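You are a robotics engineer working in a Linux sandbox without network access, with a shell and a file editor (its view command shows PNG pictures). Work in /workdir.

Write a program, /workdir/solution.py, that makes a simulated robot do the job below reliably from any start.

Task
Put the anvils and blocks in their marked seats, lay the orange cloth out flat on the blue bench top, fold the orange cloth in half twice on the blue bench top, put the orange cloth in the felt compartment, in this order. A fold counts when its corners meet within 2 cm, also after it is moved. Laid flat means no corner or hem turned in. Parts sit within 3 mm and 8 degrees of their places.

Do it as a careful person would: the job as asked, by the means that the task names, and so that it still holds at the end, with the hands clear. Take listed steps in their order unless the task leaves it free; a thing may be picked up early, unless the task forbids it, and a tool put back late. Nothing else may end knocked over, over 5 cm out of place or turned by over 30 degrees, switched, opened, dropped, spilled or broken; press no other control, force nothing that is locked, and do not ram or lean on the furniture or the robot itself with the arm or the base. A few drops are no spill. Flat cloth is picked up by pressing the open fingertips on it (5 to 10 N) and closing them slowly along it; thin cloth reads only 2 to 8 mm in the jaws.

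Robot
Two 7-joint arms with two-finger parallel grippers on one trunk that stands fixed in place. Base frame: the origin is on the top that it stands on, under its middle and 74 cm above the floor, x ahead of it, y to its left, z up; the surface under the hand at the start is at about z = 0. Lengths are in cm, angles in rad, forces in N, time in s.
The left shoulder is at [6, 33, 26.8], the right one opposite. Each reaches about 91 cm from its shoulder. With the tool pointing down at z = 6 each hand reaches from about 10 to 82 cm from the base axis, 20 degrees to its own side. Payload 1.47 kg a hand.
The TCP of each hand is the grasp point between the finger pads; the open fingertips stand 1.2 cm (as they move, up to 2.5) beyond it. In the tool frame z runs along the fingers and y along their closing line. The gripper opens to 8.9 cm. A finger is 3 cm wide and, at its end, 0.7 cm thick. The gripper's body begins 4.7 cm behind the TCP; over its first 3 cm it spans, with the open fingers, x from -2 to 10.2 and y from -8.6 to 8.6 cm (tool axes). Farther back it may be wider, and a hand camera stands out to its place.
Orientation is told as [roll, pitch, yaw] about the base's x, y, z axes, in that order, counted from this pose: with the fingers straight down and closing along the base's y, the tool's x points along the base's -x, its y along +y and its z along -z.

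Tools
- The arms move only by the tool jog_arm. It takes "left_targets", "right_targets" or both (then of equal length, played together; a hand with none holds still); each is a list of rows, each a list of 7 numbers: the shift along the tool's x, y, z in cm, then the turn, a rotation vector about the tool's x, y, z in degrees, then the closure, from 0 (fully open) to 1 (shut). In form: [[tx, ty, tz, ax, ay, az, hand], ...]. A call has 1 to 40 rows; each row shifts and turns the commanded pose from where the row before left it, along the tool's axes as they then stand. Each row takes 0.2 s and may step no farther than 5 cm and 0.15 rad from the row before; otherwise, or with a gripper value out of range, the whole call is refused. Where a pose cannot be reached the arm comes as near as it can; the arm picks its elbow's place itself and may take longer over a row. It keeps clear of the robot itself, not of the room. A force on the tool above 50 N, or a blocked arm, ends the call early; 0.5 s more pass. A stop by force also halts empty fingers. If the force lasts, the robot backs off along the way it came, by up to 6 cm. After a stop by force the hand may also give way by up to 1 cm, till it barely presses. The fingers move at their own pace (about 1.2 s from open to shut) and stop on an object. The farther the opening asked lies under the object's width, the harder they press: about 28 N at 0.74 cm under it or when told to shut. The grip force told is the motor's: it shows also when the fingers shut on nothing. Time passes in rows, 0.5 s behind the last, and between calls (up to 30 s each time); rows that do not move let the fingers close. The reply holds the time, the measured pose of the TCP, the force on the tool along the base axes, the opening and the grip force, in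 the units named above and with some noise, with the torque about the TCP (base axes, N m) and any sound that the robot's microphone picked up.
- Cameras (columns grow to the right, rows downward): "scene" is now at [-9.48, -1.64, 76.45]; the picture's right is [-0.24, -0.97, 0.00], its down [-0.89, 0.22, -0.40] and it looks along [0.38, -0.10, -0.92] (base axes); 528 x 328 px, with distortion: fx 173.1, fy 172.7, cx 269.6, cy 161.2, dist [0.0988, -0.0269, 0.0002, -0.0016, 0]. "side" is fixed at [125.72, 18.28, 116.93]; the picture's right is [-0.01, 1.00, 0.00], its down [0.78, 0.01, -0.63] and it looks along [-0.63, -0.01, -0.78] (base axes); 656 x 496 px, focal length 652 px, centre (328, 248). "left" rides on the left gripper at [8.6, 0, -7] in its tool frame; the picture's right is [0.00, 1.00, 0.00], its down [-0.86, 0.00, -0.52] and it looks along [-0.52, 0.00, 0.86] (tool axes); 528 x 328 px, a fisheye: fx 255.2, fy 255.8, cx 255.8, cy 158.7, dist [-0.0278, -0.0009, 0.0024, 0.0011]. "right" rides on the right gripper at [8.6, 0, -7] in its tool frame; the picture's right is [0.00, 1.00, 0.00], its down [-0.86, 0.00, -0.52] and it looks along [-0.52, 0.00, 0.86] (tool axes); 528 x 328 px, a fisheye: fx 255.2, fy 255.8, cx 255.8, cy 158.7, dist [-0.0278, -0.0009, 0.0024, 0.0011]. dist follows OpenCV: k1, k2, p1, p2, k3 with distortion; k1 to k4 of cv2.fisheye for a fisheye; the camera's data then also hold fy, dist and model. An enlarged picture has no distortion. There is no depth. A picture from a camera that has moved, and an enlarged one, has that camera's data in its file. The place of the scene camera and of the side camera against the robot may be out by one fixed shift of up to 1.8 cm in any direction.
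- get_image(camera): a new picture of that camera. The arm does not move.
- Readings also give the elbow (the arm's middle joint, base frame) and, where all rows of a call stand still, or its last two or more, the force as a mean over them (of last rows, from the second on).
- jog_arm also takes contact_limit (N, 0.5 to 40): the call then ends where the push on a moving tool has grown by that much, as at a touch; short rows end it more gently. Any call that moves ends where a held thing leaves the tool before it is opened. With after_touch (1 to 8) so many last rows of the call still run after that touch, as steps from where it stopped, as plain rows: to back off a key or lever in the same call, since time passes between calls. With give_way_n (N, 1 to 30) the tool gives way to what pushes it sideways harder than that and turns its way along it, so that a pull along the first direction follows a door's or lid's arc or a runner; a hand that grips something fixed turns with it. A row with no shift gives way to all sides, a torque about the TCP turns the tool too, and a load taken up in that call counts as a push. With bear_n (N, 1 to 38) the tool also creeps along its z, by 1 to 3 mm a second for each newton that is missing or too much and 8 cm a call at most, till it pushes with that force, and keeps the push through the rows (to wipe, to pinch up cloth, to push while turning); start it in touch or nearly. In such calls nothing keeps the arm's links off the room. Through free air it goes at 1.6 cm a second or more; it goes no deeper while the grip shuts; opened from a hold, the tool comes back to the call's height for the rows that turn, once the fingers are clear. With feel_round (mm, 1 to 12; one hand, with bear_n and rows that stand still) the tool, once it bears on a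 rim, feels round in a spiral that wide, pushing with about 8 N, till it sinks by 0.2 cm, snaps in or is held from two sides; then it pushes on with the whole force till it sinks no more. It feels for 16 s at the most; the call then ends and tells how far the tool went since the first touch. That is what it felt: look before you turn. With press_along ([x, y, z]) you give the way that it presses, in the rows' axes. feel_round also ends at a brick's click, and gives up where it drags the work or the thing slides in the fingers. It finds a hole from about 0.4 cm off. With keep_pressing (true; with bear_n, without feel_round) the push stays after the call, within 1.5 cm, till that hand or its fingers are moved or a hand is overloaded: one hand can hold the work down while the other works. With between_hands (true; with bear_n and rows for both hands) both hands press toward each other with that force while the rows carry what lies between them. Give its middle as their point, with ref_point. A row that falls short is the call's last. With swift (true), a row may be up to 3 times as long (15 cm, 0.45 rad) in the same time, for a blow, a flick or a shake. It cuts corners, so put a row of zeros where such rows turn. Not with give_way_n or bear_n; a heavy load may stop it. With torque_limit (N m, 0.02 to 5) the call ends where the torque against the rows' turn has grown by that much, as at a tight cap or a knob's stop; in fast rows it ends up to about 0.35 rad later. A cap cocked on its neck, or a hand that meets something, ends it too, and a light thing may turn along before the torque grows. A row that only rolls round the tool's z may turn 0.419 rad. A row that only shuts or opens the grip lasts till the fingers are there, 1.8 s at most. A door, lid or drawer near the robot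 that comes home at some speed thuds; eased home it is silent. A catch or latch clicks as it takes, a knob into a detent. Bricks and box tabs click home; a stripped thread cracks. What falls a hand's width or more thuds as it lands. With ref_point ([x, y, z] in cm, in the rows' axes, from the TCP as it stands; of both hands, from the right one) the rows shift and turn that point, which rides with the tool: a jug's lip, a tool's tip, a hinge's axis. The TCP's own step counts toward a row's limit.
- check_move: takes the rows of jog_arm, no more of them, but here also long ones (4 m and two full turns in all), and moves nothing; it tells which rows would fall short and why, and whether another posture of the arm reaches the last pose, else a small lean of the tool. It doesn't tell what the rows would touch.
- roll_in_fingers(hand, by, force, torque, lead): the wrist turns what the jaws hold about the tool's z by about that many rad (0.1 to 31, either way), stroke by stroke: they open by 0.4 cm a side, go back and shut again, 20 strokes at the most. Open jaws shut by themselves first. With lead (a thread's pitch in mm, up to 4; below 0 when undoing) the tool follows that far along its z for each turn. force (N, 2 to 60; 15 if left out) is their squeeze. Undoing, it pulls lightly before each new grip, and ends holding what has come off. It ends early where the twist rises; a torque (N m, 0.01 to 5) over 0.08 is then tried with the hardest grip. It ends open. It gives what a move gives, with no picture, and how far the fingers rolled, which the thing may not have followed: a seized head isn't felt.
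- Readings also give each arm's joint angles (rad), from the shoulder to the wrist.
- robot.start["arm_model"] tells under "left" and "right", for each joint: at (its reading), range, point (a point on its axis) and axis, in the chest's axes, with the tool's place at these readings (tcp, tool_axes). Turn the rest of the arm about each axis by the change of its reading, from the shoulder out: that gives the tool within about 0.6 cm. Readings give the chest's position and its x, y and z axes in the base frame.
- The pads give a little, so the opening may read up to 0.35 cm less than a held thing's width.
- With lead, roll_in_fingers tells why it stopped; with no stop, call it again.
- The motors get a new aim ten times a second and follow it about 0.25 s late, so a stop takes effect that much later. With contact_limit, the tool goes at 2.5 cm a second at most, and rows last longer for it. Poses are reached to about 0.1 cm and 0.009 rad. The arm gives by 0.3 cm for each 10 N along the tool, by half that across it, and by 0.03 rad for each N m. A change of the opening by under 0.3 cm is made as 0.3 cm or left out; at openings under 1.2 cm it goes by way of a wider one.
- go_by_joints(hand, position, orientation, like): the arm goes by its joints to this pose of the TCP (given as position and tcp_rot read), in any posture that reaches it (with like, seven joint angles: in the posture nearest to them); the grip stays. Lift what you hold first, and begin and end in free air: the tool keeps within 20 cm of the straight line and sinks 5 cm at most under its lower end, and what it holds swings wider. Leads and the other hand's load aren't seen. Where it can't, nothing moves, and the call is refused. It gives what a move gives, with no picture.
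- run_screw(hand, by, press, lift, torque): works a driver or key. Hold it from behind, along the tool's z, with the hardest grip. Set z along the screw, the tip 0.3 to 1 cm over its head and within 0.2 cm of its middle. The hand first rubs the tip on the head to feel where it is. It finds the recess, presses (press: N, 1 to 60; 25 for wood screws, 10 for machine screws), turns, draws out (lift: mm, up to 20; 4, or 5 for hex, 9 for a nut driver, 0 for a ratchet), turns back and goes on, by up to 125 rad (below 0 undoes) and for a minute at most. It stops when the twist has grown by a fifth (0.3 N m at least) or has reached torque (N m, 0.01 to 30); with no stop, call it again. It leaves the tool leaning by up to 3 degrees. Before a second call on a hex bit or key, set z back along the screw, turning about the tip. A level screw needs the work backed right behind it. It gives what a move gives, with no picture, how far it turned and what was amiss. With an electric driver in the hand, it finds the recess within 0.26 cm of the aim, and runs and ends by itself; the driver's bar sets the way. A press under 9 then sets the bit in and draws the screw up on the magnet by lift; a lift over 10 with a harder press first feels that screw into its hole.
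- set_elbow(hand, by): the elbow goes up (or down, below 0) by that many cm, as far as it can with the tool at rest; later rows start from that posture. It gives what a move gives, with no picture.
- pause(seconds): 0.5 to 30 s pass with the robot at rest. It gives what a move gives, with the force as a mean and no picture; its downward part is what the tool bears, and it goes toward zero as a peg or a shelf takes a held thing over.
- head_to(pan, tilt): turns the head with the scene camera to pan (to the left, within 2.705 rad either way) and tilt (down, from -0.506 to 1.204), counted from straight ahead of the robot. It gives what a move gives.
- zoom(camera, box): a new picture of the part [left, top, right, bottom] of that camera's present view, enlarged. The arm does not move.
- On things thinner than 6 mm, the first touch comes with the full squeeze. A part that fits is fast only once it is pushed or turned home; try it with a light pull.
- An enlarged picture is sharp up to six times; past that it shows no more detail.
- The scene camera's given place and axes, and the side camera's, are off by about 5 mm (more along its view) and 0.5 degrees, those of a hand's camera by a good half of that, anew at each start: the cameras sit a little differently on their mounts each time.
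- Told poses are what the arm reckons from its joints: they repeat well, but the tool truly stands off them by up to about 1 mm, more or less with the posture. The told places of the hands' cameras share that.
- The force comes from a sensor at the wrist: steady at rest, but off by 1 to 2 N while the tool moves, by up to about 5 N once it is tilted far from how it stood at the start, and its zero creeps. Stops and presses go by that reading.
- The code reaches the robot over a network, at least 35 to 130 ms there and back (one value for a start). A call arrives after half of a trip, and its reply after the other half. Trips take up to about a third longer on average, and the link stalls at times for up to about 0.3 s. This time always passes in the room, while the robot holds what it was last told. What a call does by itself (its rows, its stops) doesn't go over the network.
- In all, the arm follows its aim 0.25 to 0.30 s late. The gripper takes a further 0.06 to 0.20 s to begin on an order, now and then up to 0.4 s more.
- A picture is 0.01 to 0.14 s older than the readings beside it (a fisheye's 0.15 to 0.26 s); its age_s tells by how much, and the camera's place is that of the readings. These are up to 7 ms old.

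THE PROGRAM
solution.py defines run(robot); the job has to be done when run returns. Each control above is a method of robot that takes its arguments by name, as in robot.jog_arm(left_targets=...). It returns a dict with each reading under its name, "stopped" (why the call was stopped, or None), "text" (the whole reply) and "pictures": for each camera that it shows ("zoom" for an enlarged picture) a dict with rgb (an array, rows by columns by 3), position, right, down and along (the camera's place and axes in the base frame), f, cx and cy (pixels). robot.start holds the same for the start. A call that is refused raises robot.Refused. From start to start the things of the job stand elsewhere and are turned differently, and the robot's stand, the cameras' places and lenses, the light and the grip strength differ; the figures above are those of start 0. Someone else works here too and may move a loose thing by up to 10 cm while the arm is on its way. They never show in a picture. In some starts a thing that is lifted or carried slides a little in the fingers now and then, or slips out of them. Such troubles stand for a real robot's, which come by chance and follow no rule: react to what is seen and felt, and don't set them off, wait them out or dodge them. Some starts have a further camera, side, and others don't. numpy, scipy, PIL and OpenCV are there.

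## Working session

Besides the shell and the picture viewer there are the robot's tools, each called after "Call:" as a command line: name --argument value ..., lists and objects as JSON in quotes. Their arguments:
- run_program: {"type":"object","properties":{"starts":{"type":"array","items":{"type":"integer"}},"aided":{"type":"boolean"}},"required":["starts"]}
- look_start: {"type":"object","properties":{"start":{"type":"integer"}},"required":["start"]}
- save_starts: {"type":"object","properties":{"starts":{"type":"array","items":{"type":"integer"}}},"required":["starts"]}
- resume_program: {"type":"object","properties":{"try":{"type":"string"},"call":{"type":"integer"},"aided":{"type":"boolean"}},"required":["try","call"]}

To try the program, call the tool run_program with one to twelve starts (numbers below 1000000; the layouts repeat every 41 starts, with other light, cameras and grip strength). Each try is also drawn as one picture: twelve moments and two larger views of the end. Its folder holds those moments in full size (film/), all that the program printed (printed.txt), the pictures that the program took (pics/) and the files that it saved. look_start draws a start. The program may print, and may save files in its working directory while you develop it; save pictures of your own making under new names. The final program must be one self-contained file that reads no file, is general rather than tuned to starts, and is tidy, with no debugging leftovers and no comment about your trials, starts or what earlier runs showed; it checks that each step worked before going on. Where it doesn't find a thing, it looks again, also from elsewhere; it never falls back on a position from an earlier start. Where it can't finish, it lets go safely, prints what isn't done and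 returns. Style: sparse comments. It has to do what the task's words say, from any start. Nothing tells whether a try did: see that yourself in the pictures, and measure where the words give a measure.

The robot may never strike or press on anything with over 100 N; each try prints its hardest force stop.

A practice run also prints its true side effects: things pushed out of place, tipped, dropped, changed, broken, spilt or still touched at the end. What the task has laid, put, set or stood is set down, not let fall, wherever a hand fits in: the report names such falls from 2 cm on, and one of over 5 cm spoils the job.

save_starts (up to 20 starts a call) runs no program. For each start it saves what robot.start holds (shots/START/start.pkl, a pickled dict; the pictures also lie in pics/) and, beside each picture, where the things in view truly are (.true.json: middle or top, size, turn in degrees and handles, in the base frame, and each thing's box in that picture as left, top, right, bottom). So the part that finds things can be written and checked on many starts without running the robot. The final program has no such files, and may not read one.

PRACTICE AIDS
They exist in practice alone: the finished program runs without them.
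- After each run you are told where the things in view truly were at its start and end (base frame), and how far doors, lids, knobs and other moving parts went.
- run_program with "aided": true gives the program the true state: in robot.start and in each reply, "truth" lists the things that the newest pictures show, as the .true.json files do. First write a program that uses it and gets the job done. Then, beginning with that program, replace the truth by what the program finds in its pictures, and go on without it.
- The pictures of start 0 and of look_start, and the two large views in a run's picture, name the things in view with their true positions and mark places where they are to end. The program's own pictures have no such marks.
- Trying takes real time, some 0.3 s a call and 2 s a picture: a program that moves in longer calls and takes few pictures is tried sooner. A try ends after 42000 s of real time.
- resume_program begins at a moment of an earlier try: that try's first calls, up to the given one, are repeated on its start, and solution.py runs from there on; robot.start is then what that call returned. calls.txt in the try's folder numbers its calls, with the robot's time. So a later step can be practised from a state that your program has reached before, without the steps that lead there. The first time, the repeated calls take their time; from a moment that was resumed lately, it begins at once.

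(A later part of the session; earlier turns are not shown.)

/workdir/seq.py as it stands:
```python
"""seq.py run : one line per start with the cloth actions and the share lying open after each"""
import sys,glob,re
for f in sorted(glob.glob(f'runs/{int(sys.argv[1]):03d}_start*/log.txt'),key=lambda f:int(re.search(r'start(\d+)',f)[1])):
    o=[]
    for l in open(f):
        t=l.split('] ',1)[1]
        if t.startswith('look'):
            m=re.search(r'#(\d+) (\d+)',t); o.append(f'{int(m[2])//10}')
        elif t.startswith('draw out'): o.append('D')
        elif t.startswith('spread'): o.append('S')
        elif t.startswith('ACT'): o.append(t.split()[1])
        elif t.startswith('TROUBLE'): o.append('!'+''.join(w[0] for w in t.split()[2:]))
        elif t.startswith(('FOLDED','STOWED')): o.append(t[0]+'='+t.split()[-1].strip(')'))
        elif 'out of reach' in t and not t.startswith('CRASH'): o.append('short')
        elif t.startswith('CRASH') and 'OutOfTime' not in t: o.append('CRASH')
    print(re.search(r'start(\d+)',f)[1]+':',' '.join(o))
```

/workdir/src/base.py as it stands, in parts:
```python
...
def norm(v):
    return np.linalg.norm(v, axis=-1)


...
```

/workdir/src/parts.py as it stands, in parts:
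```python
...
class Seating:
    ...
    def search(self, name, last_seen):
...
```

Call:
run_program --starts '[82,83,84,96,97,98,103,105,107,108,110,111]' --aided true

```text
start 82: the program ran to its end; ended at 1767 s after 717 calls; force stops 0; side effects: none; picture: runs/037_start82/film.png
truly, at the start (base frame, cm): flat anvil middle [53.8, -2.5, 2.0], turned 141.0 degrees; vee anvil middle [38.0, -16.8, 3.5], turned 45.0 degrees; steel hardness block middle [34.9, -23.0, 2.1], turned -33.0 degrees; brass hardness block middle [41.8, -11.5, 2.1], turned -35.0 degrees; orange cloth middle [56.6, 29.1, 2.4], its own corners [[48.1, 29.9, 1.1], [57.9, 37.5, 0.1], [52.5, 35.5, 2.9], [57.1, 18.5, 0.1]], 20% lying open; blue bench top top [31.8, 15.6, 0.0], turned 45.0 degrees; felt compartment top [25.6, 0.5, 1.8], turned 45.0 degrees; anvil case middle [27.6, -1.5, 2.7], turned 45.0 degrees; anvil case work board middle [30.1, -3.9, 1.7], turned 45.0 degrees
truly, at the end (base frame, cm): flat anvil middle [29.3, -14.5, 4.0], turned 75.0 degrees; vee anvil middle [33.1, -10.7, 4.3], turned 44.0 degrees; steel hardness block middle [36.8, -6.7, 4.4], turned 45.0 degrees; brass hardness block middle [40.5, -3.0, 4.4], turned 45.0 degrees; orange cloth middle [49.4, 24.3, 0.3], its own corners [[52.7, 44.5, 0.1], [29.4, 25.3, 1.4], [48.8, 2.4, 0.3], [70.4, 24.8, 0.1]], 91% lying open; blue bench top top [31.8, 15.6, 0.0], turned 45.0 degrees; felt compartment top [25.6, 0.5, 1.8], turned 45.0 degrees
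the flat anvil did not stay in the fingers; trying again
the cloth's corners do not meet; trying again
the right hand did not catch the cloth's corner; trying again
Stopped: the cloth would not lie as it should. Not done: laying the cloth out flat, folding it twice, putting it in the felt compartment.

start 83: the program ran to its end; ended at 1115 s after 461 calls; force stops 0; side effects: none; picture: runs/037_start83/film.png
truly, at the start (base frame, cm): flat anvil middle [51.9, -5.8, 1.8], turned 123.0 degrees; vee anvil middle [38.0, -16.8, 3.5], turned 45.0 degrees; steel hardness block middle [33.4, -21.4, 2.1], turned 45.0 degrees; brass hardness block middle [42.6, -12.2, 2.1], turned 45.0 degrees; orange cloth middle [65.5, 20.8, 2.2], its own corners [[56.7, 23.3, 2.4], [66.4, 29.0, 0.1], [60.2, 26.6, 2.8], [64.7, 12.2, 0.1]], 22% lying open; blue bench top top [31.8, 15.6, 0.0], turned 45.0 degrees; felt compartment top [25.6, 0.5, 1.8], turned 45.0 degrees; anvil case middle [27.6, -1.5, 2.7], turned 45.0 degrees; anvil case work board middle [30.1, -3.9, 1.7], turned 45.0 degrees
truly, at the end (base frame, cm): flat anvil middle [28.7, -15.3, 4.0], turned 104.0 degrees; vee anvil middle [32.7, -11.5, 4.3], turned 43.0 degrees; steel hardness block middle [36.5, -7.7, 4.4], turned 43.0 degrees; brass hardness block middle [40.3, -4.2, 4.4], turned 43.0 degrees; orange cloth middle [26.6, 0.0, 2.2], its own corners [[36.5, 0.6, 2.1], [36.1, 2.2, 1.9], [36.9, 1.5, 1.9], [37.1, 1.7, 2.0]], 26% lying open; blue bench top top [31.8, 15.6, 0.0], turned 45.0 degrees; felt compartment top [25.6, -0.1, 1.8], turned 43.0 degrees
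the cloth's corners do not meet; trying again
the fingers did not catch the cloth; trying again
the fingers did not catch the cloth; trying again
the fingers did not catch the cloth; trying again
The parts are seated and the folded cloth is in the felt compartment.

start 84: the program ran to its end; ended at 1818 s after 756 calls; force stops 0; side effects: none; picture: runs/037_start84/film.png
truly, at the start (base frame, cm): flat anvil middle [49.2, -8.4, 1.8], turned -87.0 degrees; vee anvil middle [30.9, -23.8, 3.5], turned 45.0 degrees; steel hardness block middle [28.4, -30.8, 2.1], turned -127.0 degrees; brass hardness block middle [41.1, -19.8, 1.8], turned -82.0 degrees; orange cloth middle [58.9, 12.7, 2.1], its own corners [[51.1, 11.6, 1.5], [59.9, 20.9, 0.1], [53.7, 17.1, 3.9], [57.7, 2.0, 0.1]], 23% lying open; blue bench top top [24.7, 8.5, 0.0], turned 45.0 degrees; felt compartment top [18.6, -6.5, 1.8], turned 45.0 degrees; anvil case middle [20.6, -8.6, 2.7], turned 45.0 degrees; anvil case work board middle [23.0, -11.0, 1.7], turned 45.0 degrees
truly, at the end (base frame, cm): flat anvil middle [22.3, -21.5, 4.0], turned 106.0 degrees; vee anvil middle [26.1, -17.6, 4.3], turned 44.0 degrees; steel hardness block middle [29.7, -13.6, 4.4], turned 45.0 degrees; brass hardness block middle [33.4, -9.9, 4.4], turned 45.0 degrees; orange cloth middle [57.3, 29.1, 0.5], its own corners [[73.3, 37.2, 0.1], [66.5, 28.7, 0.3], [51.0, 13.5, 0.4], [52.9, 13.9, 0.6]], 46% lying open; blue bench top top [24.7, 8.5, 0.0], turned 45.0 degrees; felt compartment top [18.6, -6.5, 1.8], turned 45.0 degrees
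the fingers did not get round the flat anvil; trying again
the cloth's free end would not lie straight; trying again
the fingers did not catch the cloth; trying again
the cloth's corners do not meet; trying again
the cloth's free end would not lie straight; trying again
the cloth's free end would not lie straight; trying again
the fingers did not catch the cloth; trying again
the cloth's free end would not lie straight; trying again
Stopped: the cloth would not lie as it should. Not done: laying the cloth out flat, folding it twice, putting it in the felt compartment.

start 96: the program ran to its end; ended at 893 s after 380 calls; force stops 0; side effects: none; picture: runs/037_start96/film.png
truly, at the start (base frame, cm): flat anvil middle [47.2, -7.6, 3.2], turned 45.0 degrees; vee anvil middle [38.0, -16.8, 3.5], turned 45.0 degrees; steel hardness block middle [35.8, -25.7, 1.6], turned -139.0 degrees; brass hardness block middle [42.6, -12.2, 2.1], turned 45.0 degrees; orange cloth middle [62.6, 22.6, 1.9], its own corners [[53.2, 23.5, 1.5], [63.3, 32.2, 0.1], [64.2, 35.5, 0.5], [63.5, 14.0, 0.1]], 31% lying open; blue bench top top [31.8, 15.6, 0.0], turned 45.0 degrees; felt compartment top [25.6, 0.5, 1.8], turned 45.0 degrees; anvil case middle [27.6, -1.5, 2.7], turned 45.0 degrees; anvil case work board middle [30.1, -3.9, 1.7], turned 45.0 degrees
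truly, at the end (base frame, cm): flat anvil middle [29.3, -14.5, 4.0], turned 30.0 degrees; vee anvil middle [33.2, -10.7, 4.3], turned 45.0 degrees; steel hardness block middle [36.8, -6.7, 4.4], turned 45.0 degrees; brass hardness block middle [40.5, -3.0, 4.4], turned 45.0 degrees; orange cloth middle [26.7, 0.6, 2.2], its own corners [[36.9, 1.3, 1.9], [36.8, 0.3, 1.9], [37.2, 0.3, 2.0], [36.8, 0.8, 2.2]], 26% lying open; blue bench top top [31.8, 15.6, 0.0], turned 45.0 degrees; felt compartment top [25.7, 0.5, 1.8], turned 45.0 degrees
the cloth's corners do not meet; trying again
the fingers did not catch the cloth; trying again
the fingers did not catch the cloth; trying again
The parts are seated and the folded cloth is in the felt compartment.

start 97: the program ran to its end; ended at 1035 s after 432 calls; force stops 0; side effects: none; picture: runs/037_start97/film.png
truly, at the start (base frame, cm): flat anvil middle [52.3, -5.3, 1.7], turned 73.0 degrees; vee anvil middle [38.0, -16.8, 3.5], turned 45.0 degrees; steel hardness block middle [33.4, -21.4, 2.1], turned 45.0 degrees; brass hardness block middle [42.6, -12.2, 2.1], turned 45.0 degrees; orange cloth middle [59.6, 21.2, 2.2], its own corners [[52.2, 24.0, 2.6], [60.4, 29.0, 2.2], [57.9, 27.4, 4.0], [54.1, 12.5, 0.1]], 19% lying open; blue bench top top [31.8, 15.6, 0.0], turned 45.0 degrees; felt compartment top [25.6, 0.5, 1.8], turned 45.0 degrees; anvil case middle [27.6, -1.5, 2.7], turned 45.0 degrees; anvil case work board middle [30.1, -3.9, 1.7], turned 45.0 degrees
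truly, at the end (base frame, cm): flat anvil middle [29.3, -14.6, 4.0], turned -21.0 degrees; vee anvil middle [33.2, -10.7, 4.3], turned 45.0 degrees; steel hardness block middle [36.8, -6.7, 4.4], turned 45.0 degrees; brass hardness block middle [40.5, -2.9, 4.4], turned 45.0 degrees; orange cloth middle [26.3, -0.4, 2.3], its own corners [[36.4, 0.4, 1.9], [35.8, 0.5, 2.8], [35.6, 0.3, 2.1], [36.3, -0.3, 1.9]], 24% lying open; blue bench top top [31.8, 15.6, 0.0], turned 45.0 degrees; felt compartment top [25.7, 0.5, 1.8], turned 45.0 degrees
the fingers did not get round the brass block; trying again
there was no free way to grip the brass block; trying again
there was no free way to grip the brass block; trying again
the fingers did not catch the cloth; trying again
the cloth's free end would not lie straight; trying again
The parts are seated and the folded cloth is in the felt compartment.

start 98: the program ran to its end; ended at 1722 s after 719 calls; force stops 0; side effects: none; picture: runs/037_start98/film.png
truly, at the start (base frame, cm): flat anvil middle [52.3, -8.5, 1.8], turned -79.0 degrees; vee anvil middle [38.0, -16.8, 3.5], turned 45.0 degrees; steel hardness block middle [37.2, -24.2, 1.7], turned -76.0 degrees; brass hardness block middle [42.6, -12.2, 2.1], turned 45.0 degrees; orange cloth middle [64.1, 26.7, 1.9], its own corners [[57.6, 24.3, 2.6], [62.7, 34.2, 2.4], [63.6, 31.3, 4.7], [62.9, 20.4, 0.1]], 26% lying open; blue bench top top [31.8, 15.6, 0.0], turned 45.0 degrees; felt compartment top [25.6, 0.5, 1.8], turned 45.0 degrees; anvil case middle [27.6, -1.5, 2.7], turned 45.0 degrees; anvil case work board middle [30.1, -3.9, 1.7], turned 45.0 degrees
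truly, at the end (base frame, cm): flat anvil middle [29.3, -14.5, 4.0], turned -93.0 degrees; vee anvil middle [33.1, -10.6, 4.3], turned 45.0 degrees; steel hardness block middle [36.7, -6.6, 4.4], turned 45.0 degrees; brass hardness block middle [40.5, -3.0, 4.4], turned 45.0 degrees; orange cloth middle [46.0, 31.2, 0.6], its own corners [[24.9, 24.1, 0.1], [50.9, 30.2, 0.1], [63.2, 42.2, 0.2], [50.5, 15.3, 0.1]], 59% lying open; blue bench top top [31.8, 15.6, 0.0], turned 45.0 degrees; felt compartment top [25.6, 0.6, 1.8], turned 45.0 degrees
the cloth's corners do not meet; trying again
the cloth's layers do not lie evenly; trying again
the cloth's free end would not lie straight; trying again
the cloth's corners do not meet; trying again
the cloth did not stay in the fingers; trying again
Stopped: the cloth would not lie as it should. Not done: laying the cloth out flat, folding it twice, putting it in the felt compartment.

start 103: the program ran to its end; ended at 1270 s after 508 calls; force stops 0; side effects: none; picture: runs/037_start103/film.png
truly, at the start (base frame, cm): flat anvil middle [50.6, -11.2, 1.7], turned 75.0 degrees; vee anvil middle [38.0, -16.8, 3.5], turned 45.0 degrees; steel hardness block middle [35.3, -23.3, 2.1], turned -106.0 degrees; brass hardness block middle [42.6, -12.2, 2.1], turned 45.0 degrees; orange cloth middle [57.7, 22.9, 2.2], its own corners [[49.6, 25.4, 0.8], [57.3, 32.3, 1.5], [57.6, 26.7, 6.6], [53.3, 14.0, 0.1]], 24% lying open; blue bench top top [31.8, 15.6, 0.0], turned 45.0 degrees; felt compartment top [25.6, 0.5, 1.8], turned 45.0 degrees; anvil case middle [27.6, -1.5, 2.7], turned 45.0 degrees; anvil case work board middle [30.1, -3.9, 1.7], turned 45.0 degrees
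truly, at the end (base frame, cm): flat anvil middle [29.3, -14.5, 4.0], turned 88.0 degrees; vee anvil middle [33.2, -10.7, 4.3], turned 45.0 degrees; steel hardness block middle [36.8, -6.7, 4.4], turned 45.0 degrees; brass hardness block middle [40.5, -3.0, 4.4], turned 45.0 degrees; orange cloth middle [26.4, -0.4, 2.2], its own corners [[36.4, -0.3, 2.8], [36.0, 1.2, 2.4], [36.8, 1.5, 2.2], [36.7, 0.5, 2.0]], 26% lying open; blue bench top top [31.8, 15.6, 0.0], turned 45.0 degrees; felt compartment top [25.7, 0.5, 1.8], turned 45.0 degrees
the fingers did not catch the cloth; trying again
the cloth's free end would not lie straight; trying again
The parts are seated and the folded cloth is in the felt compartment.

start 105: the program ran to its end; ended at 806 s after 258 calls; force stops 0; side effects: none; picture: runs/037_start105/film.png
truly, at the start (base frame, cm): flat anvil middle [51.4, -7.6, 3.0], turned -41.0 degrees; vee anvil middle [38.0, -16.8, 3.5], turned 45.0 degrees; steel hardness block middle [31.3, -23.3, 2.1], turned -95.0 degrees; brass hardness block middle [43.7, -19.0, 0.9], turned -50.0 degrees; orange cloth middle [59.2, 21.3, 2.1], its own corners [[52.1, 24.6, 2.3], [59.8, 30.2, 1.5], [60.0, 24.7, 5.6], [55.1, 12.5, 0.1]], 25% lying open; blue bench top top [31.8, 15.6, 0.0], turned 45.0 degrees; felt compartment top [25.6, 0.5, 1.8], turned 45.0 degrees; anvil case middle [27.6, -1.5, 2.7], turned 45.0 degrees; anvil case work board middle [30.1, -3.9, 1.7], turned 45.0 degrees
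truly, at the end (base frame, cm): flat anvil middle [51.4, -7.6, 3.0], turned -41.0 degrees; vee anvil middle [33.2, -10.7, 4.3], turned 48.0 degrees; steel hardness block middle [31.3, -23.3, 2.1], turned -95.0 degrees; brass hardness block middle [40.5, -3.0, 4.4], turned 45.0 degrees; orange cloth middle [59.2, 21.3, 2.1], its own corners [[52.1, 24.6, 2.3], [59.8, 30.2, 1.5], [60.0, 24.7, 5.6], [55.1, 12.5, 0.1]], 25% lying open; blue bench top top [31.8, 15.6, 0.0], turned 45.0 degrees; felt compartment top [25.6, 0.5, 1.8], turned 45.0 degrees
there was no free way to grip the flat anvil; trying again
the flat anvil is no longer where it was; trying again
the flat anvil is no longer where it was; trying again
there was no free way to grip the steel block; trying again
there was no free way to grip the steel block; trying again
there was no free way to grip the steel block; trying again
the flat anvil is no longer where it was; trying again
the flat anvil is no longer where it was; trying again
there was no free way to grip the flat anvil; trying again
there was no free way to grip the steel block; trying again
there was no free way to grip the steel block; trying again
there was no free way to grip the steel block; trying again
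there was no free way to grip the flat anvil; trying again
there was no free way to grip the flat anvil; trying again
the flat anvil is no longer where it was; trying again
there was no free way to grip the steel block; trying again
there was no free way to grip the steel block; trying again
there was no free way to grip the steel block; trying again
Stopped: not seated: flat anvil, steel block. Not done: seating the anvils and blocks, laying the cloth out flat, folding it twice, putting it in the felt compartment.

start 107: the program ran to its end; ended at 1741 s after 688 calls; force stops 0; side effects: none; picture: runs/037_start107/film.png
truly, at the start (base frame, cm): flat anvil middle [49.1, -2.7, 1.8], turned 138.0 degrees; vee anvil middle [42.0, -19.1, 2.1], turned 57.0 degrees; steel hardness block middle [30.2, -24.6, 1.7], turned -90.0 degrees; brass hardness block middle [42.6, -12.2, 2.1], turned 45.0 degrees; orange cloth middle [57.1, 23.7, 2.1], its own corners [[48.9, 24.1, 0.2], [59.1, 31.2, 0.1], [55.1, 30.2, 4.7], [56.1, 14.7, 0.1]], 24% lying open; blue bench top top [31.8, 15.6, 0.0], turned 45.0 degrees; felt compartment top [25.6, 0.5, 1.8], turned 45.0 degrees; anvil case middle [27.6, -1.5, 2.7], turned 45.0 degrees; anvil case work board middle [30.1, -3.9, 1.7], turned 45.0 degrees
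truly, at the end (base frame, cm): flat anvil middle [29.3, -14.5, 4.0], turned 120.0 degrees; vee anvil middle [33.2, -10.7, 4.3], turned 45.0 degrees; steel hardness block middle [36.8, -6.6, 4.4], turned 45.0 degrees; brass hardness block middle [40.5, -3.0, 4.4], turned 45.0 degrees; orange cloth middle [52.0, 13.7, 0.6], its own corners [[31.2, 16.3, 0.2], [53.3, 3.9, 0.4], [71.5, 20.9, 1.8], [51.0, 2.3, 0.1]], 45% lying open; blue bench top top [31.8, 15.6, 0.0], turned 45.0 degrees; felt compartment top [25.6, 0.5, 1.8], turned 45.0 degrees
the right hand did not catch the cloth's corner; trying again
the cloth's corners do not meet; trying again
the fingers did not catch the cloth; trying again
the fingers did not catch the cloth; trying again
the cloth's corners do not meet; trying again
the cloth did not stay in the fingers; trying again
the fingers did not catch the cloth; trying again
Stopped: the cloth would not lie as it should. Not done: laying the cloth out flat, folding it twice, putting it in the felt compartment.

start 108: the program ran to its end; ended at 1763 s after 706 calls; force stops 0; side effects: none; picture: runs/037_start108/film.png
truly, at the start (base frame, cm): flat anvil middle [47.2, -7.6, 3.2], turned 45.0 degrees; vee anvil middle [38.0, -16.8, 3.5], turned 45.0 degrees; steel hardness block middle [35.4, -25.8, 1.7], turned 51.0 degrees; brass hardness block middle [42.6, -12.2, 2.1], turned 45.0 degrees; orange cloth middle [53.8, 28.4, 2.0], its own corners [[45.9, 27.4, 0.5], [52.7, 37.1, 2.3], [53.2, 32.9, 4.3], [52.6, 17.9, 0.1]], 26% lying open; blue bench top top [31.8, 15.6, 0.0], turned 45.0 degrees; felt compartment top [25.6, 0.5, 1.8], turned 45.0 degrees; anvil case middle [27.6, -1.5, 2.7], turned 45.0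 degrees; anvil case work board middle [30.1, -3.9, 1.7], turned 45.0 degrees
truly, at the end (base frame, cm): flat anvil middle [29.4, -14.4, 4.0], turned 31.0 degrees; vee anvil middle [33.2, -10.6, 4.3], turned 44.0 degrees; steel hardness block middle [36.8, -6.6, 4.4], turned 45.0 degrees; brass hardness block middle [40.5, -2.9, 4.4], turned 45.0 degrees; orange cloth middle [55.2, 15.9, 1.1], its own corners [[50.3, 21.2, 0.1], [50.9, 2.1, 0.1], [69.2, 25.3, 0.1], [53.5, 31.5, 0.1]], 43% lying open; blue bench top top [31.8, 15.6, 0.0], turned 45.0 degrees; felt compartment top [25.7, 0.6, 1.8], turned 45.0 degrees
the vee anvil did not stay in the fingers; trying again
the cloth's corners do not meet; trying again
the fingers did not catch the cloth; trying again
the cloth's layers do not lie evenly; trying again
the cloth's layers do not lie evenly; trying again
the cloth's corners do not meet; trying again
the cloth's layers do not lie evenly; trying again
the cloth's corners do not meet; trying again
the cloth's corners do not meet; trying again
the fingers did not catch the cloth; trying again
the cloth's corners do not meet; trying again
the fingers did not catch the cloth; trying again
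the fingers did not catch the cloth; trying again
Stopped: the cloth would not lie as it should. Not done: laying the cloth out flat, folding it twice, putting it in the felt compartment.

start 110: the program ran to its end; ended at 1623 s after 680 calls; force stops 0; side effects: none; picture: runs/037_start110/film.png
truly, at the start (base frame, cm): flat anvil middle [50.5, -4.0, 1.8], turned -31.0 degrees; vee anvil middle [38.0, -16.8, 3.5], turned 45.0 degrees; steel hardness block middle [36.6, -24.2, 1.8], turned -7.0 degrees; brass hardness block middle [42.6, -12.2, 2.1], turned 45.0 degrees; orange cloth middle [57.8, 18.0, 2.1], its own corners [[51.1, 23.4, 2.5], [64.4, 23.5, 0.1], [62.4, 26.7, 3.5], [48.7, 12.1, 0.1]], 23% lying open; blue bench top top [31.8, 15.6, 0.0], turned 45.0 degrees; felt compartment top [25.6, 0.5, 1.8], turned 45.0 degrees; anvil case middle [27.6, -1.5, 2.7], turned 45.0 degrees; anvil case work board middle [30.1, -3.9, 1.7], turned 45.0 degrees
truly, at the end (base frame, cm): flat anvil middle [29.3, -14.5, 4.0], turned -46.0 degrees; vee anvil middle [33.2, -10.7, 4.3], turned 44.0 degrees; steel hardness block middle [36.8, -6.7, 4.4], turned 45.0 degrees; brass hardness block middle [40.5, -3.0, 4.4], turned 45.0 degrees; orange cloth middle [26.2, -0.2, 2.2], its own corners [[37.3, 0.6, 2.1], [36.0, 0.8, 2.1], [36.1, 1.2, 1.9], [35.6, 0.9, 2.3]], 26% lying open; blue bench top top [31.8, 15.6, 0.0], turned 45.0 degrees; felt compartment top [25.6, 0.5, 1.8], turned 45.0 degrees
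the fingers did not catch the cloth; trying again
the cloth's corners do not meet; trying again
the fingers did not catch the cloth; trying again
the cloth's corners do not meet; trying again
the cloth's layers do not lie evenly; trying again
the fingers did not catch the cloth; trying again
the fingers did not catch the cloth; trying again
The parts are seated and the folded cloth is in the felt compartment.

start 111: the program ran to its end; ended at 1722 s after 709 calls; force stops 0; side effects: none; picture: runs/037_start111/film.png
truly, at the start (base frame, cm): flat anvil middle [49.0, -9.6, 3.0], turned 1.0 degrees; vee anvil middle [38.0, -16.8, 3.5], turned 45.0 degrees; steel hardness block middle [35.1, -26.1, 1.6], turned -45.0 degrees; brass hardness block middle [42.6, -12.2, 2.1], turned 45.0 degrees; orange cloth middle [53.6, 28.7, 2.1], its own corners [[46.6, 31.5, 1.6], [58.2, 36.0, 0.1], [54.5, 35.6, 2.3], [49.2, 19.2, 0.1]], 24% lying open; blue bench top top [31.8, 15.6, 0.0], turned 45.0 degrees; felt compartment top [25.6, 0.5, 1.8], turned 45.0 degrees; anvil case middle [27.6, -1.5, 2.7], turned 45.0 degrees; anvil case work board middle [30.1, -3.9, 1.7], turned 45.0 degrees
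truly, at the end (base frame, cm): flat anvil middle [29.3, -14.6, 4.0], turned -14.0 degrees; vee anvil middle [33.1, -10.7, 4.3], turned 44.0 degrees; steel hardness block middle [36.8, -6.7, 4.4], turned 45.0 degrees; brass hardness block middle [40.5, -3.0, 4.4], turned 45.0 degrees; orange cloth middle [43.8, 26.1, 0.9], its own corners [[50.9, 44.2, 0.1], [55.0, 16.8, 1.3], [25.7, 17.7, 2.2], [44.3, 23.1, 0.1]], 41% lying open; blue bench top top [31.8, 15.6, 0.0], turned 45.0 degrees; felt compartment top [25.7, 0.5, 1.8], turned 45.0 degrees
the cloth's layers do not lie evenly; trying again
the cloth's layers do not lie evenly; trying again
the cloth's corners do not meet; trying again
the right hand did not catch the cloth's corner; trying again
the fingers did not catch the cloth; trying again
the fingers did not catch the cloth; trying again
the cloth's corners do not meet; trying again
Stopped: the cloth would not lie as it should. Not done: laying the cloth out flat, folding it twice, putting it in the felt compartment.
```

```bash
cd /workdir; python seq.py 37; tail -qn1 runs/037_start*/log.txt
```

```text
82: short !fadnsitf 18 D 38 R- 35 R+ 79 He 95 i 95 f1 48 F=1.35 f2 48 F=1.32 i i !ccdnm 25 D 38 R- 31 D 65 R- 54 R+ 81 He 71 R- 94 i 95 He 94 i 95 f1 48 F=0.61 f2 48 F=0.58 i 25 F=1.61 st 25 F=1.69 25 F=2.0 !rhdnctcc 25 D 45 R- 47 R+ 38 R+ 87 He 79 H- 87 H- 87 H- 93 i i 95 He 86 He 80 D 39 R- 68 R+ 74 He 75 He 77 H- 83 He 80 He 84 He 96 i 96 D 42 R- 75 He 83 He CRASH DONE
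83: 21 D 34 R+ 40 R- 81 He 91 He 98 f1 48 F=1.05 f2 48 F=1.09 i i !ccdnm 26 D 42 R+e !fdnctc 39 R+e !fdnctc 41 D 34 R- !fdnctc 37 D 28 D 31 R+ 40 D 55 R- 67 R+ 78 He 79 He 95 i short short short 95 f1 48 F=1.49 f2 48 F=1.57 i 24 F=1.25 st 24 F=1.19 i 24 F=1.66 S=1.66 DONE
84: !fdngrtfa 21 D 29 D 31 R+ 31 R- 52 R+ 77 H- 92 f1 re re re !cfewnls 80 82 He !fdnctc 81 He 75 He 91 He 98 f1 48 F=0.92 f2 47 F=1.0 i i !ccdnm 24 D 51 R- 49 R+ 81 H- 83 He 87 He 93 i 94 f1 48 F=0.92 f2 48 F=0.94 re re re short !cfewnls 42 R- 33 R- 74 He 73 R- 88 He 93 f1 47 F=1.0 f2 47 F=0.89 re re re short !cfewnls 42 R- 38 R+ 69 R- !fdnctc 70 R- 81 He 86 He 83 He 79 He 94 i 95 He 97 f1 46 F=1.24 f2 46 F=1.14 re re re short !cfewnls CRASH DONE
96: 29 D 43 R+e 96 f1 48 F=0.97 f2 48 F=0.93 i !ccdnm 24 D 36 R- !fdnctc 37 R- 66 R+e 95 95 H- 92 He 89 He 80 He 89 He 93 i 97 f1 !fdnctc 97 f1 49 F=1.0 f2 49 F=0.92 i 24 F=1.44 st 25 F=1.35 i 25 F=1.05 S=1.05 DONE
97: !fdngrtbb !wnfwtgtbb !wnfwtgtbb 18 D 29 R+ 61 R+e !fdnctc 65 R+e 85 He 93 He 98 f1 49 F=1.12 f2 49 F=1.09 re re re short !cfewnls 41 R- 37 D 22 D 58 R- 86 He 88 He 91 i 92 He 96 f1 50 F=0.76 f2 50 F=0.72 23 F=1.57 st 23 F=1.52 i 24 F=1.3 S=1.3 DONE
98: 24 D 41 R- 50 R+ 64 R+ 60 R- 86 He 94 i i 95 He 98 i 98 f1 49 F=1.2 f2 49 F=1.1 25 F=1.06 st 25 F=1.17 i i !ccdnm 27 D 54 R- 72 R+e 84 He 89 He 98 f1 50 F=1.99 f2 49 F=1.92 i 25 F=1.73 st 26 F=1.85 26 F=2.39 !cldnle 26 D 22 D 24 D 45 R+ 83 He 86 He 96 i 96 f1 48 F=1.95 f2 48 F=1.92 re re re short !cfewnls 42 R- 33 R- 92 i i 94 f1 48 F=1.0 f2 48 F=0.92 i i !ccdnm 25 D !cdnsitf 21 D 32 R+ 37 D 35 R+ CRASH DONE
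103: 23 D 34 R- 44 R+ 56 R- 71 R+ 72 R- 89 i 92 He 91 He 92 92 He 90 He !fdnctc 90 He 94 f1 47 F=0.95 f2 47 F=1.0 re re re !cfewnls 38 R- 37 R+ 37 R- 34 R- 86 He 90 H- 94 i 94 He 90 i 90 He 94 i 94 He 95 f1 47 F=1.12 f2 47 F=1.39 i i 25 F=1.87 st 25 F=1.81 i 25 F=1.94 S=1.94 DONE
105: !wnfwtgtfa !fainlwiw !fainlwiw !wnfwtgtsb !wnfwtgtsb !wnfwtgtsb !fainlwiw !fainlwiw !wnfwtgtfa !wnfwtgtsb !wnfwtgtsb !wnfwtgtsb !wnfwtgtfa !wnfwtgtfa !fainlwiw !wnfwtgtsb !wnfwtgtsb !wnfwtgtsb CRASH DONE
107: 22 D 39 R+ 31 D 48 R+ 71 R- 94 He 93 He 97 f1 48 F=0.97 f2 48 F=0.96 i 25 F=1.7 st 26 F=1.76 26 F=1.95 !rhdnctcc 26 D 49 R- 63 R+ 81 H- 88 He 95 i 96 f1 50 F=1.21 f2 50 F=1.2 re i i !ccdnm 25 D 46 R+ !fdnctc 45 R- 65 R+e !fdnctc 70 R+e 73 R- 90 i 90 He 96 f1 47 F=1.5 f2 47 F=1.51 i i !ccdnm 25 D 42 R- !cdnsitf 26 D !fdnctc 27 D 31 D 31 D 29 D 39 R- 40 R+ 33 R- CRASH DONE
108: !vadnsitf 25 D 38 R- 39 R+ 84 He 92 f1 i i !ccdnm 44 R- 86 He 97 f1 !fdnctc 95 f1 44 F=1.94 !cldnle 45 R- 84 He 97 f1 i 45 F=0.79 !cldnle 45 R- 96 f1 i !ccdnm 44 R- 81 He 98 f1 i 44 F=0.62 !cldnle 44 R- 97 f1 i !ccdnm 44 R- 93 He 95 He 93 i 94 He 98 f1 i !ccdnm 49 R- 40 R+ !fdnctc 40 R+ 50 R- 87 He 97 f1 47 F=1.58 f2 47 F=1.5 i !ccdnm 25 D 23 D 26 D 27 D !fdnctc 26 D !fdnctc 26 D 27 D 29 R- CRASH DONE
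110: 21 D 32 R- 53 R+e !fdnctc 54 R+e 96 i i 97 He 98 f1 48 F=1.03 f2 48 F=1.1 i !ccdnm 24 D 34 R- 47 R+ 53 R- !fdnctc 55 R- 89 i 94 f1 i !ccdnm 46 R- 39 R+ 41 R- 86 He 92 i 94 He 90 H- 94 i 96 He 82 He 84 He 96 f1 47 F=1.17 !cldnle 47 R- 41 R+ !fdnctc 49 R+ 40 R- 85 He 93 i 94 He 85 H- 95 i 96 He 88 He 86 He 87 D !fdnctc 87 He 96 f1 48 F=1.41 f2 48 F=1.32 i 25 F=1.42 st 25 F=1.41 i 24 F=1.74 S=1.74 DONE
111: 23 D 53 R+ 70 R+e 83 He 95 i i 96 He 97 i 97 f1 i 44 F=1.28 !cldnle 45 R- 88 He 97 f1 45 F=0.83 f2 45 F=0.81 !cldnle 45 R- 89 He 93 93 He 92 i 94 He 97 f1 48 F=1.31 f2 48 F=1.41 i i !ccdnm 24 D 39 R+ 36 R- 74 He 96 f1 re 48 F=1.11 f2 48 F=1.12 i 23 F=1.01 st 23 F=1.9 24 F=2.55 !rhdnctcc 24 D !fdnctc 24 D 44 R- 57 R+ !fdnctc 57 D 56 R+ 64 R- 91 He 95 f1 49 F=1.41 f2 48 F=1.24 i !ccdnm 24 D 26 R- 27 D 31 R+ CRASH DONE
[1270 3814] ACT: DONE ('ERR', 1.94)
[806 1236] ACT: DONE ('ERR', 18.37)
[1741 4948] ACT: DONE ('ERR', 40.59)
[1763 4751] ACT: DONE ('ERR', 29.55)
[1623 4631] ACT: DONE ('ERR', 1.74)
[1722 4885] ACT: DONE ('ERR', 36.63)
[1767 5014] ACT: DONE ('ERR', 42.28)
[1115 3417] ACT: DONE ('ERR', 1.66)
[1818 5284] ACT: DONE ('ERR', 32.54)
[893 2695] ACT: DONE ('ERR', 1.05)
[1035 3009] ACT: DONE ('ERR', 1.3)
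[1722 4969] ACT: DONE ('ERR', 42.36)
```

```bash
cd /workdir; cat > f4.py <<'E'
"""f4.py run: one line per second fold: fold-1 offsets, widths, free end, result (corners relative to c)"""
import sys,re,numpy as np,ast,glob
def f(a): return ','.join('%.1f'%x for x in a)
T=lambda r:np.array(ast.literal_eval(re.search(r'\((\[\[.*?\]\]), ',r)[1]))
for fn in sorted(glob.glob(f'runs/{int(sys.argv[1]):03d}_start*/log.txt')):
    s=re.search(r'start(\d+)',fn)[1]; L=[l.split('] ',1)[-1] for l in open(fn).read().split('\n') if ' jog:' not in l]
    for i,t in enumerate(L):
        if not t.startswith('ACT: f2'): continue
        k=max(k for k in range(i) if L[k].startswith('corner')); C=T(L[k]); o=np.argsort(C[:,2]); bot=sorted(o[:2],key=lambda i:C[i,0]); top=sorted(o[2:],key=lambda i:C[i,0]); ids=[bot[0],top[0],bot[1],top[1]]
        b,a,d,c=T(L[max(k for k in range(i) if L[k].startswith('look'))])[ids]
        out=[s,'a-b',f((a-b)[:2]),'c-d',f((c-d)[:2]),'|']
        for k in range(i+1,len(L)):
            t=L[k]
            if t.startswith(('clasped','pinched')): out.append(t[0]+t[9:14].strip('[] '))
            elif t.startswith('ACT: re'): out.append('re')
            elif t.startswith('corner') and not L[k+1].startswith('corner'):
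                b,a,d,c=T(t)[ids]; out.append('[d-c '+f((d-c))+']')
            elif t.startswith('front') and ' right ' in t:
                C=T(t)[ids]; b,a,d,c=C; out.append('\n      '+t.split()[1]+' d '+f(d-c)+' b '+f(b-c)+' a '+f(a-c)+' E %.2f est %s'%(np.linalg.norm(C[:,None]-C,axis=-1).max(),t.split()[5]))
            elif t.startswith('ACT: st'): out.append('STOW')
            elif t.startswith(('TROUBLE','STOWED')): out.append(t[:34]); break
        print(*out)
E
python f4.py 37
```

```text
103 a-b 0.3,-0.7 c-d 0.4,0.8 | c0.20 p0.16 p0.24 [d-c -1.1,0.2,-0.1] re [d-c -0.7,-0.1,0.1] re [d-c -0.8,0.0,0.1] re TROUBLE: the cloth's free end woul
103 a-b 0.9,-0.7 c-d 0.9,0.5 | c0.20 p0.24 [d-c -0.2,0.7,-0.1] 
      #127 d -0.4,0.6,0.0 b -0.9,1.2,0.8 a 0.6,-0.1,0.0 E 2.14 est 2.06 
      #129 d -0.4,0.5,0.0 b -0.9,1.0,0.7 a 0.4,-0.2,0.2 E 1.84 est 2.02 STOW c0.32 
      #138 d -0.8,-0.6,-0.2 b -1.6,-1.0,0.6 a -0.8,0.4,0.2 E 1.98 est 1.23 STOWED: [ 9.27 10.01  1.8 ] ('ERR'
107 a-b 0.8,-0.5 c-d 0.7,0.6 | c0.20 p0.16 p0.2 [d-c -0.9,0.9,0.3] 
      #63 d -1.0,0.8,0.0 b -1.3,-0.1,0.0 a -0.2,-0.6,0.4 E 1.66 est 1.30 
      #65 d -1.0,0.8,0.0 b -1.3,-0.1,0.0 a -0.2,-0.6,0.4 E 1.66 est 1.31 STOW c0.24 c0.20 TROUBLE: the right hand did not ca
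107 a-b 0.6,0.3 c-d 0.4,1.1 | c0.20 p0.08 p0.2 [d-c -1.5,1.6,0.0] re [d-c -1.1,1.2,0.0] 
      #112 d -1.2,1.0,0.0 b -0.5,0.3,0.9 a 0.3,-0.4,1.9 E 2.80 est 6.18 
      #114 d -1.1,1.0,0.0 b 0.6,-0.6,0.2 a 0.8,-1.1,1.0 E 3.00 est 3.06 TROUBLE: the cloth's corners do no
107 a-b 0.6,-0.5 c-d 0.4,1.0 | c0.20 p0.16 p0.68 [d-c -2.4,-1.4,0.1] 
      #152 d -2.0,-1.8,0.0 b -2.4,-2.0,0.1 a -1.0,-3.1,0.0 E 3.26 est 1.78 
      #154 d -2.3,-1.6,0.1 b -2.5,-2.0,0.3 a -1.0,-3.4,0.1 E 3.55 est 2.15 TROUBLE: the cloth's corners do no
108 a-b 0.7,-0.9 c-d 0.7,1.4 | c0.22 p0.22 [d-c -0.6,0.2,0.1] 
      #178 d -0.5,0.1,0.0 b -0.8,1.2,0.4 a 0.5,-0.7,0.2 E 2.31 est 2.29 
      #180 d -0.6,0.0,0.0 b -0.8,1.1,0.5 a 0.5,-0.8,0.2 E 2.32 est 2.38 TROUBLE: the cloth's corners do no
110 a-b 0.6,-0.7 c-d 0.6,0.6 | c0.19 p0.28 [d-c -0.4,0.3,0.0] 
      #56 d -0.5,0.2,0.0 b -2.3,1.6,0.0 a -1.5,0.5,0.5 E 2.80 est 2.87 
      #58 d -0.5,0.2,0.0 b -2.4,1.4,0.0 a -1.7,0.4,0.4 E 2.78 est 2.85 TROUBLE: the cloth's corners do no
110 a-b 0.9,-0.1 c-d 1.3,0.6 | c0.19 p0.25 [d-c 0.4,0.6,1.1] 
      #174 d 0.0,0.3,0.3 b -1.2,-0.4,0.5 a 0.4,-0.6,0.4 E 1.62 est 1.48 
      #176 d 0.0,0.3,0.3 b -1.1,-0.6,0.5 a 0.0,-0.3,0.4 E 1.44 est 1.15 STOW c0.31 
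      #185 d -0.4,-0.2,0.2 b 0.4,-1.3,0.2 a -0.6,0.2,0.4 E 1.81 est 2.02 STOWED: [9.56 9.05 1.8 ] ('ERR', 1
111 a-b 0.4,0.4 c-d 0.1,-0.4 | TROUBLE: the cloth's layers do not
111 a-b 0.9,-1.0 c-d 0.6,0.7 | c0.20 p0.16 p0.23 [d-c -1.8,0.6,-0.2] 
      #99 d -1.8,0.3,-0.1 b -2.4,1.4,-0.1 a -2.5,0.6,0.0 E 2.78 est 6.24 
      #101 d -1.8,0.3,0.0 b -2.2,1.1,0.0 a -2.3,0.1,0.1 E 2.46 est 2.37 TROUBLE: the cloth's corners do no
111 a-b 0.7,-0.8 c-d -0.3,0.7 | c0.20 p0.29 [d-c -0.9,0.3,0.2] 
      #137 d -1.0,0.3,0.0 b -0.3,0.9,0.1 a -0.7,0.2,0.1 E 1.04 est 6.21 
      #139 d -1.0,0.2,0.0 b -0.3,0.8,0.1 a -0.8,0.2,0.2 E 1.02 est 6.32 STOW c0.23 c0.16 TROUBLE: the right hand did not ca
111 a-b 0.2,-0.9 c-d 0.9,1.1 | c0.20 p0.29 [d-c -0.8,0.6,0.0] 
      #186 d -0.8,0.5,0.0 b -2.7,4.8,0.0 a -3.0,3.3,0.0 E 5.51 est 4.36 
      #188 d -0.8,0.5,0.0 b -2.7,4.8,0.0 a -3.0,3.3,0.0 E 5.51 est 4.36 TROUBLE: the cloth's corners do no
82 a-b 0.6,-1.1 c-d 1.0,0.7 | c0.20 p0.2 [d-c -1.3,0.7,0.4] 
      #56 d -0.9,0.4,0.0 b -1.9,1.3,0.5 a -0.9,-0.4,0.4 E 2.36 est 1.99 
      #58 d -1.1,0.5,0.0 b -2.0,1.3,0.3 a -1.0,-0.4,0.5 E 2.40 est 1.95 TROUBLE: the cloth's corners do no
82 a-b 0.0,-0.2 c-d 0.4,0.5 | c0.23 p0.4 [d-c -1.1,0.8,0.5] 
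      #104 d -1.1,0.6,0.0 b -1.3,0.8,0.0 a -1.0,0.0,1.2 E 1.56 est 1.31 
      #106 d -1.1,0.6,0.0 b -1.3,0.8,0.0 a -0.9,0.0,1.3 E 1.58 est 1.29 STOW c0.23 c0.23 TROUBLE: the right hand did not ca
83 a-b 0.8,-0.6 c-d 0.5,0.9 | c0.19 p0.15 p0.3 [d-c -1.9,0.7,0.5] 
      #56 d -1.5,0.4,0.3 b -4.1,1.6,0.0 a -3.0,1.3,0.3 E 4.40 est 4.36 
      #58 d -1.4,0.5,0.2 b -4.2,1.1,0.0 a -3.0,0.8,0.1 E 4.34 est 4.35 TROUBLE: the cloth's corners do no
83 a-b 1.2,-0.2 c-d 0.4,1.4 | c0.19 p0.19 [d-c -0.7,0.1,0.0] 
      #112 d -0.7,0.0,0.0 b -1.0,-0.1,0.1 a -1.0,0.7,0.2 E 1.24 est 1.04 
      #114 d -0.8,0.1,0.0 b -1.0,-0.1,0.1 a -1.1,0.7,0.2 E 1.32 est 0.93 STOW c0.27 
      #123 d 0.1,-1.0,0.0 b 0.4,-1.0,0.1 a -0.8,-1.4,0.2 E 1.62 est 0.61 STOWED: [9.13 9.75 1.8 ] ('ERR', 1
84 a-b 0.9,-0.1 c-d 0.4,0.6 | c0.19 p0.19 [d-c -1.4,1.2,0.0] 
      #87 d -1.4,0.9,0.0 b -1.9,1.2,0.0 a -0.6,0.1,0.3 E 2.25 est 2.23 
      #89 d -1.4,1.0,0.0 b -1.9,1.2,0.0 a -1.1,-0.2,0.1 E 2.25 est 1.65 TROUBLE: the cloth's corners do no
84 a-b -0.2,-0.2 c-d 0.5,0.8 | c0.19 p0.53 [d-c -2.5,1.2,-0.4] re [d-c -2.3,1.2,-0.5] re [d-c -2.3,1.2,-0.6] re TROUBLE: the cloth's free end woul
84 a-b -0.2,-0.8 c-d 0.7,0.8 | c0.19 p0.34 [d-c -1.9,1.4,-0.6] re [d-c -1.8,1.4,-0.6] re [d-c -2.0,1.4,-0.6] re TROUBLE: the cloth's free end woul
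84 a-b 0.2,1.1 c-d -0.1,0.4 | c0.19 p0.19 [d-c -2.6,1.2,-0.4] re [d-c -2.5,1.0,-0.3] re [d-c -2.2,0.9,-0.2] re TROUBLE: the cloth's free end woul
96 a-b 0.3,-0.6 c-d 0.3,0.7 | c0.21 p0.44 [d-c -1.0,0.7,0.6] 
      #47 d -1.1,0.5,0.0 b -2.3,0.3,0.0 a -1.7,-0.1,0.2 E 2.32 est 0.74 
      #49 d -1.0,0.5,0.0 b -2.2,0.1,0.0 a -1.7,-0.2,0.3 E 2.20 est 0.78 TROUBLE: the cloth's corners do no
96 a-b 0.5,0.2 c-d 0.1,1.0 | c0.21 p0.36 [d-c -1.0,0.8,0.1] 
      #97 d -1.1,0.6,0.0 b -1.5,0.4,0.0 a -0.6,0.1,0.1 E 1.55 est 1.51 
      #99 d -1.1,0.5,0.0 b -1.4,0.2,0.0 a -0.6,0.0,0.1 E 1.41 est 0.87 STOW c0.31 
      #108 d -0.8,-0.7,0.0 b -0.5,-1.0,0.1 a -0.5,-0.3,0.3 E 1.12 est 0.94 STOWED: [8.6  8.95 1.8 ] ('ERR', 1
97 a-b 0.7,-0.2 c-d 0.8,0.7 | c0.20 p0.36 [d-c -1.9,1.9,0.3] re [d-c -1.4,1.5,0.3] re [d-c -1.4,1.5,0.3] re TROUBLE: the cloth's free end woul
97 a-b 0.3,-0.2 c-d 0.3,0.7 | c0.20 p0.49 [d-c -0.5,0.4,0.0] 
      #107 d -0.5,0.3,0.0 b 0.0,0.6,0.1 a -0.1,0.4,1.5 E 1.56 est 4.42 STOW c0.32 
      #116 d -0.5,-0.5,0.0 b -0.6,0.5,0.2 a -0.3,0.5,0.9 E 1.36 est 1.70 STOWED: [8.77 8.8  1.8 ] ('ERR', 1
98 a-b 0.5,-0.4 c-d 0.8,0.9 | c0.20 p0.0 p0.2 [d-c -0.2,0.7,1.0] 
      #65 d -0.5,0.4,0.0 b -1.0,-0.1,0.0 a -0.2,-0.3,0.1 E 1.00 est 1.02 STOW c0.33 
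      #74 d -0.1,-1.1,0.1 b 1.0,-1.8,0.0 a 1.2,-0.8,0.1 E 2.06 est 1.20 
      #75 d -0.1,-1.1,0.1 b 1.0,-1.8,0.0 a 1.2,-0.8,0.1 E 2.06 est 1.16 TROUBLE: the cloth's corners do no
98 a-b 0.6,0.0 c-d 0.9,1.8 | c0.20 p0.25 [d-c -0.7,0.2,0.9] 
      #110 d -1.0,0.0,0.2 b -1.1,-0.4,0.2 a 0.4,-1.0,0.4 E 1.73 est 1.66 
      #112 d -1.0,0.1,0.3 b -1.0,-0.3,0.3 a 0.4,-0.9,0.4 E 1.72 est 1.62 STOW c0.20 TROUBLE: the cloth's layers do not
98 a-b 0.8,-0.3 c-d -0.4,0.9 | c0.20 p0.2 [d-c -2.4,-1.9,0.0] re [d-c -3.0,-1.3,0.0] re [d-c -3.1,-1.1,0.0] re TROUBLE: the cloth's free end woul
98 a-b 0.5,-0.6 c-d -0.4,0.9 | c0.20 p0.2 [d-c -1.5,0.1,0.1] 
      #185 d -1.3,-0.1,0.1 b -1.1,1.9,0.1 a -1.3,-0.1,1.4 E 2.39 est 3.61 
      #187 d -1.3,-0.1,0.0 b -0.6,1.8,0.1 a -1.3,-0.3,0.4 E 2.23 est 1.81 TROUBLE: the cloth's corners do no
```

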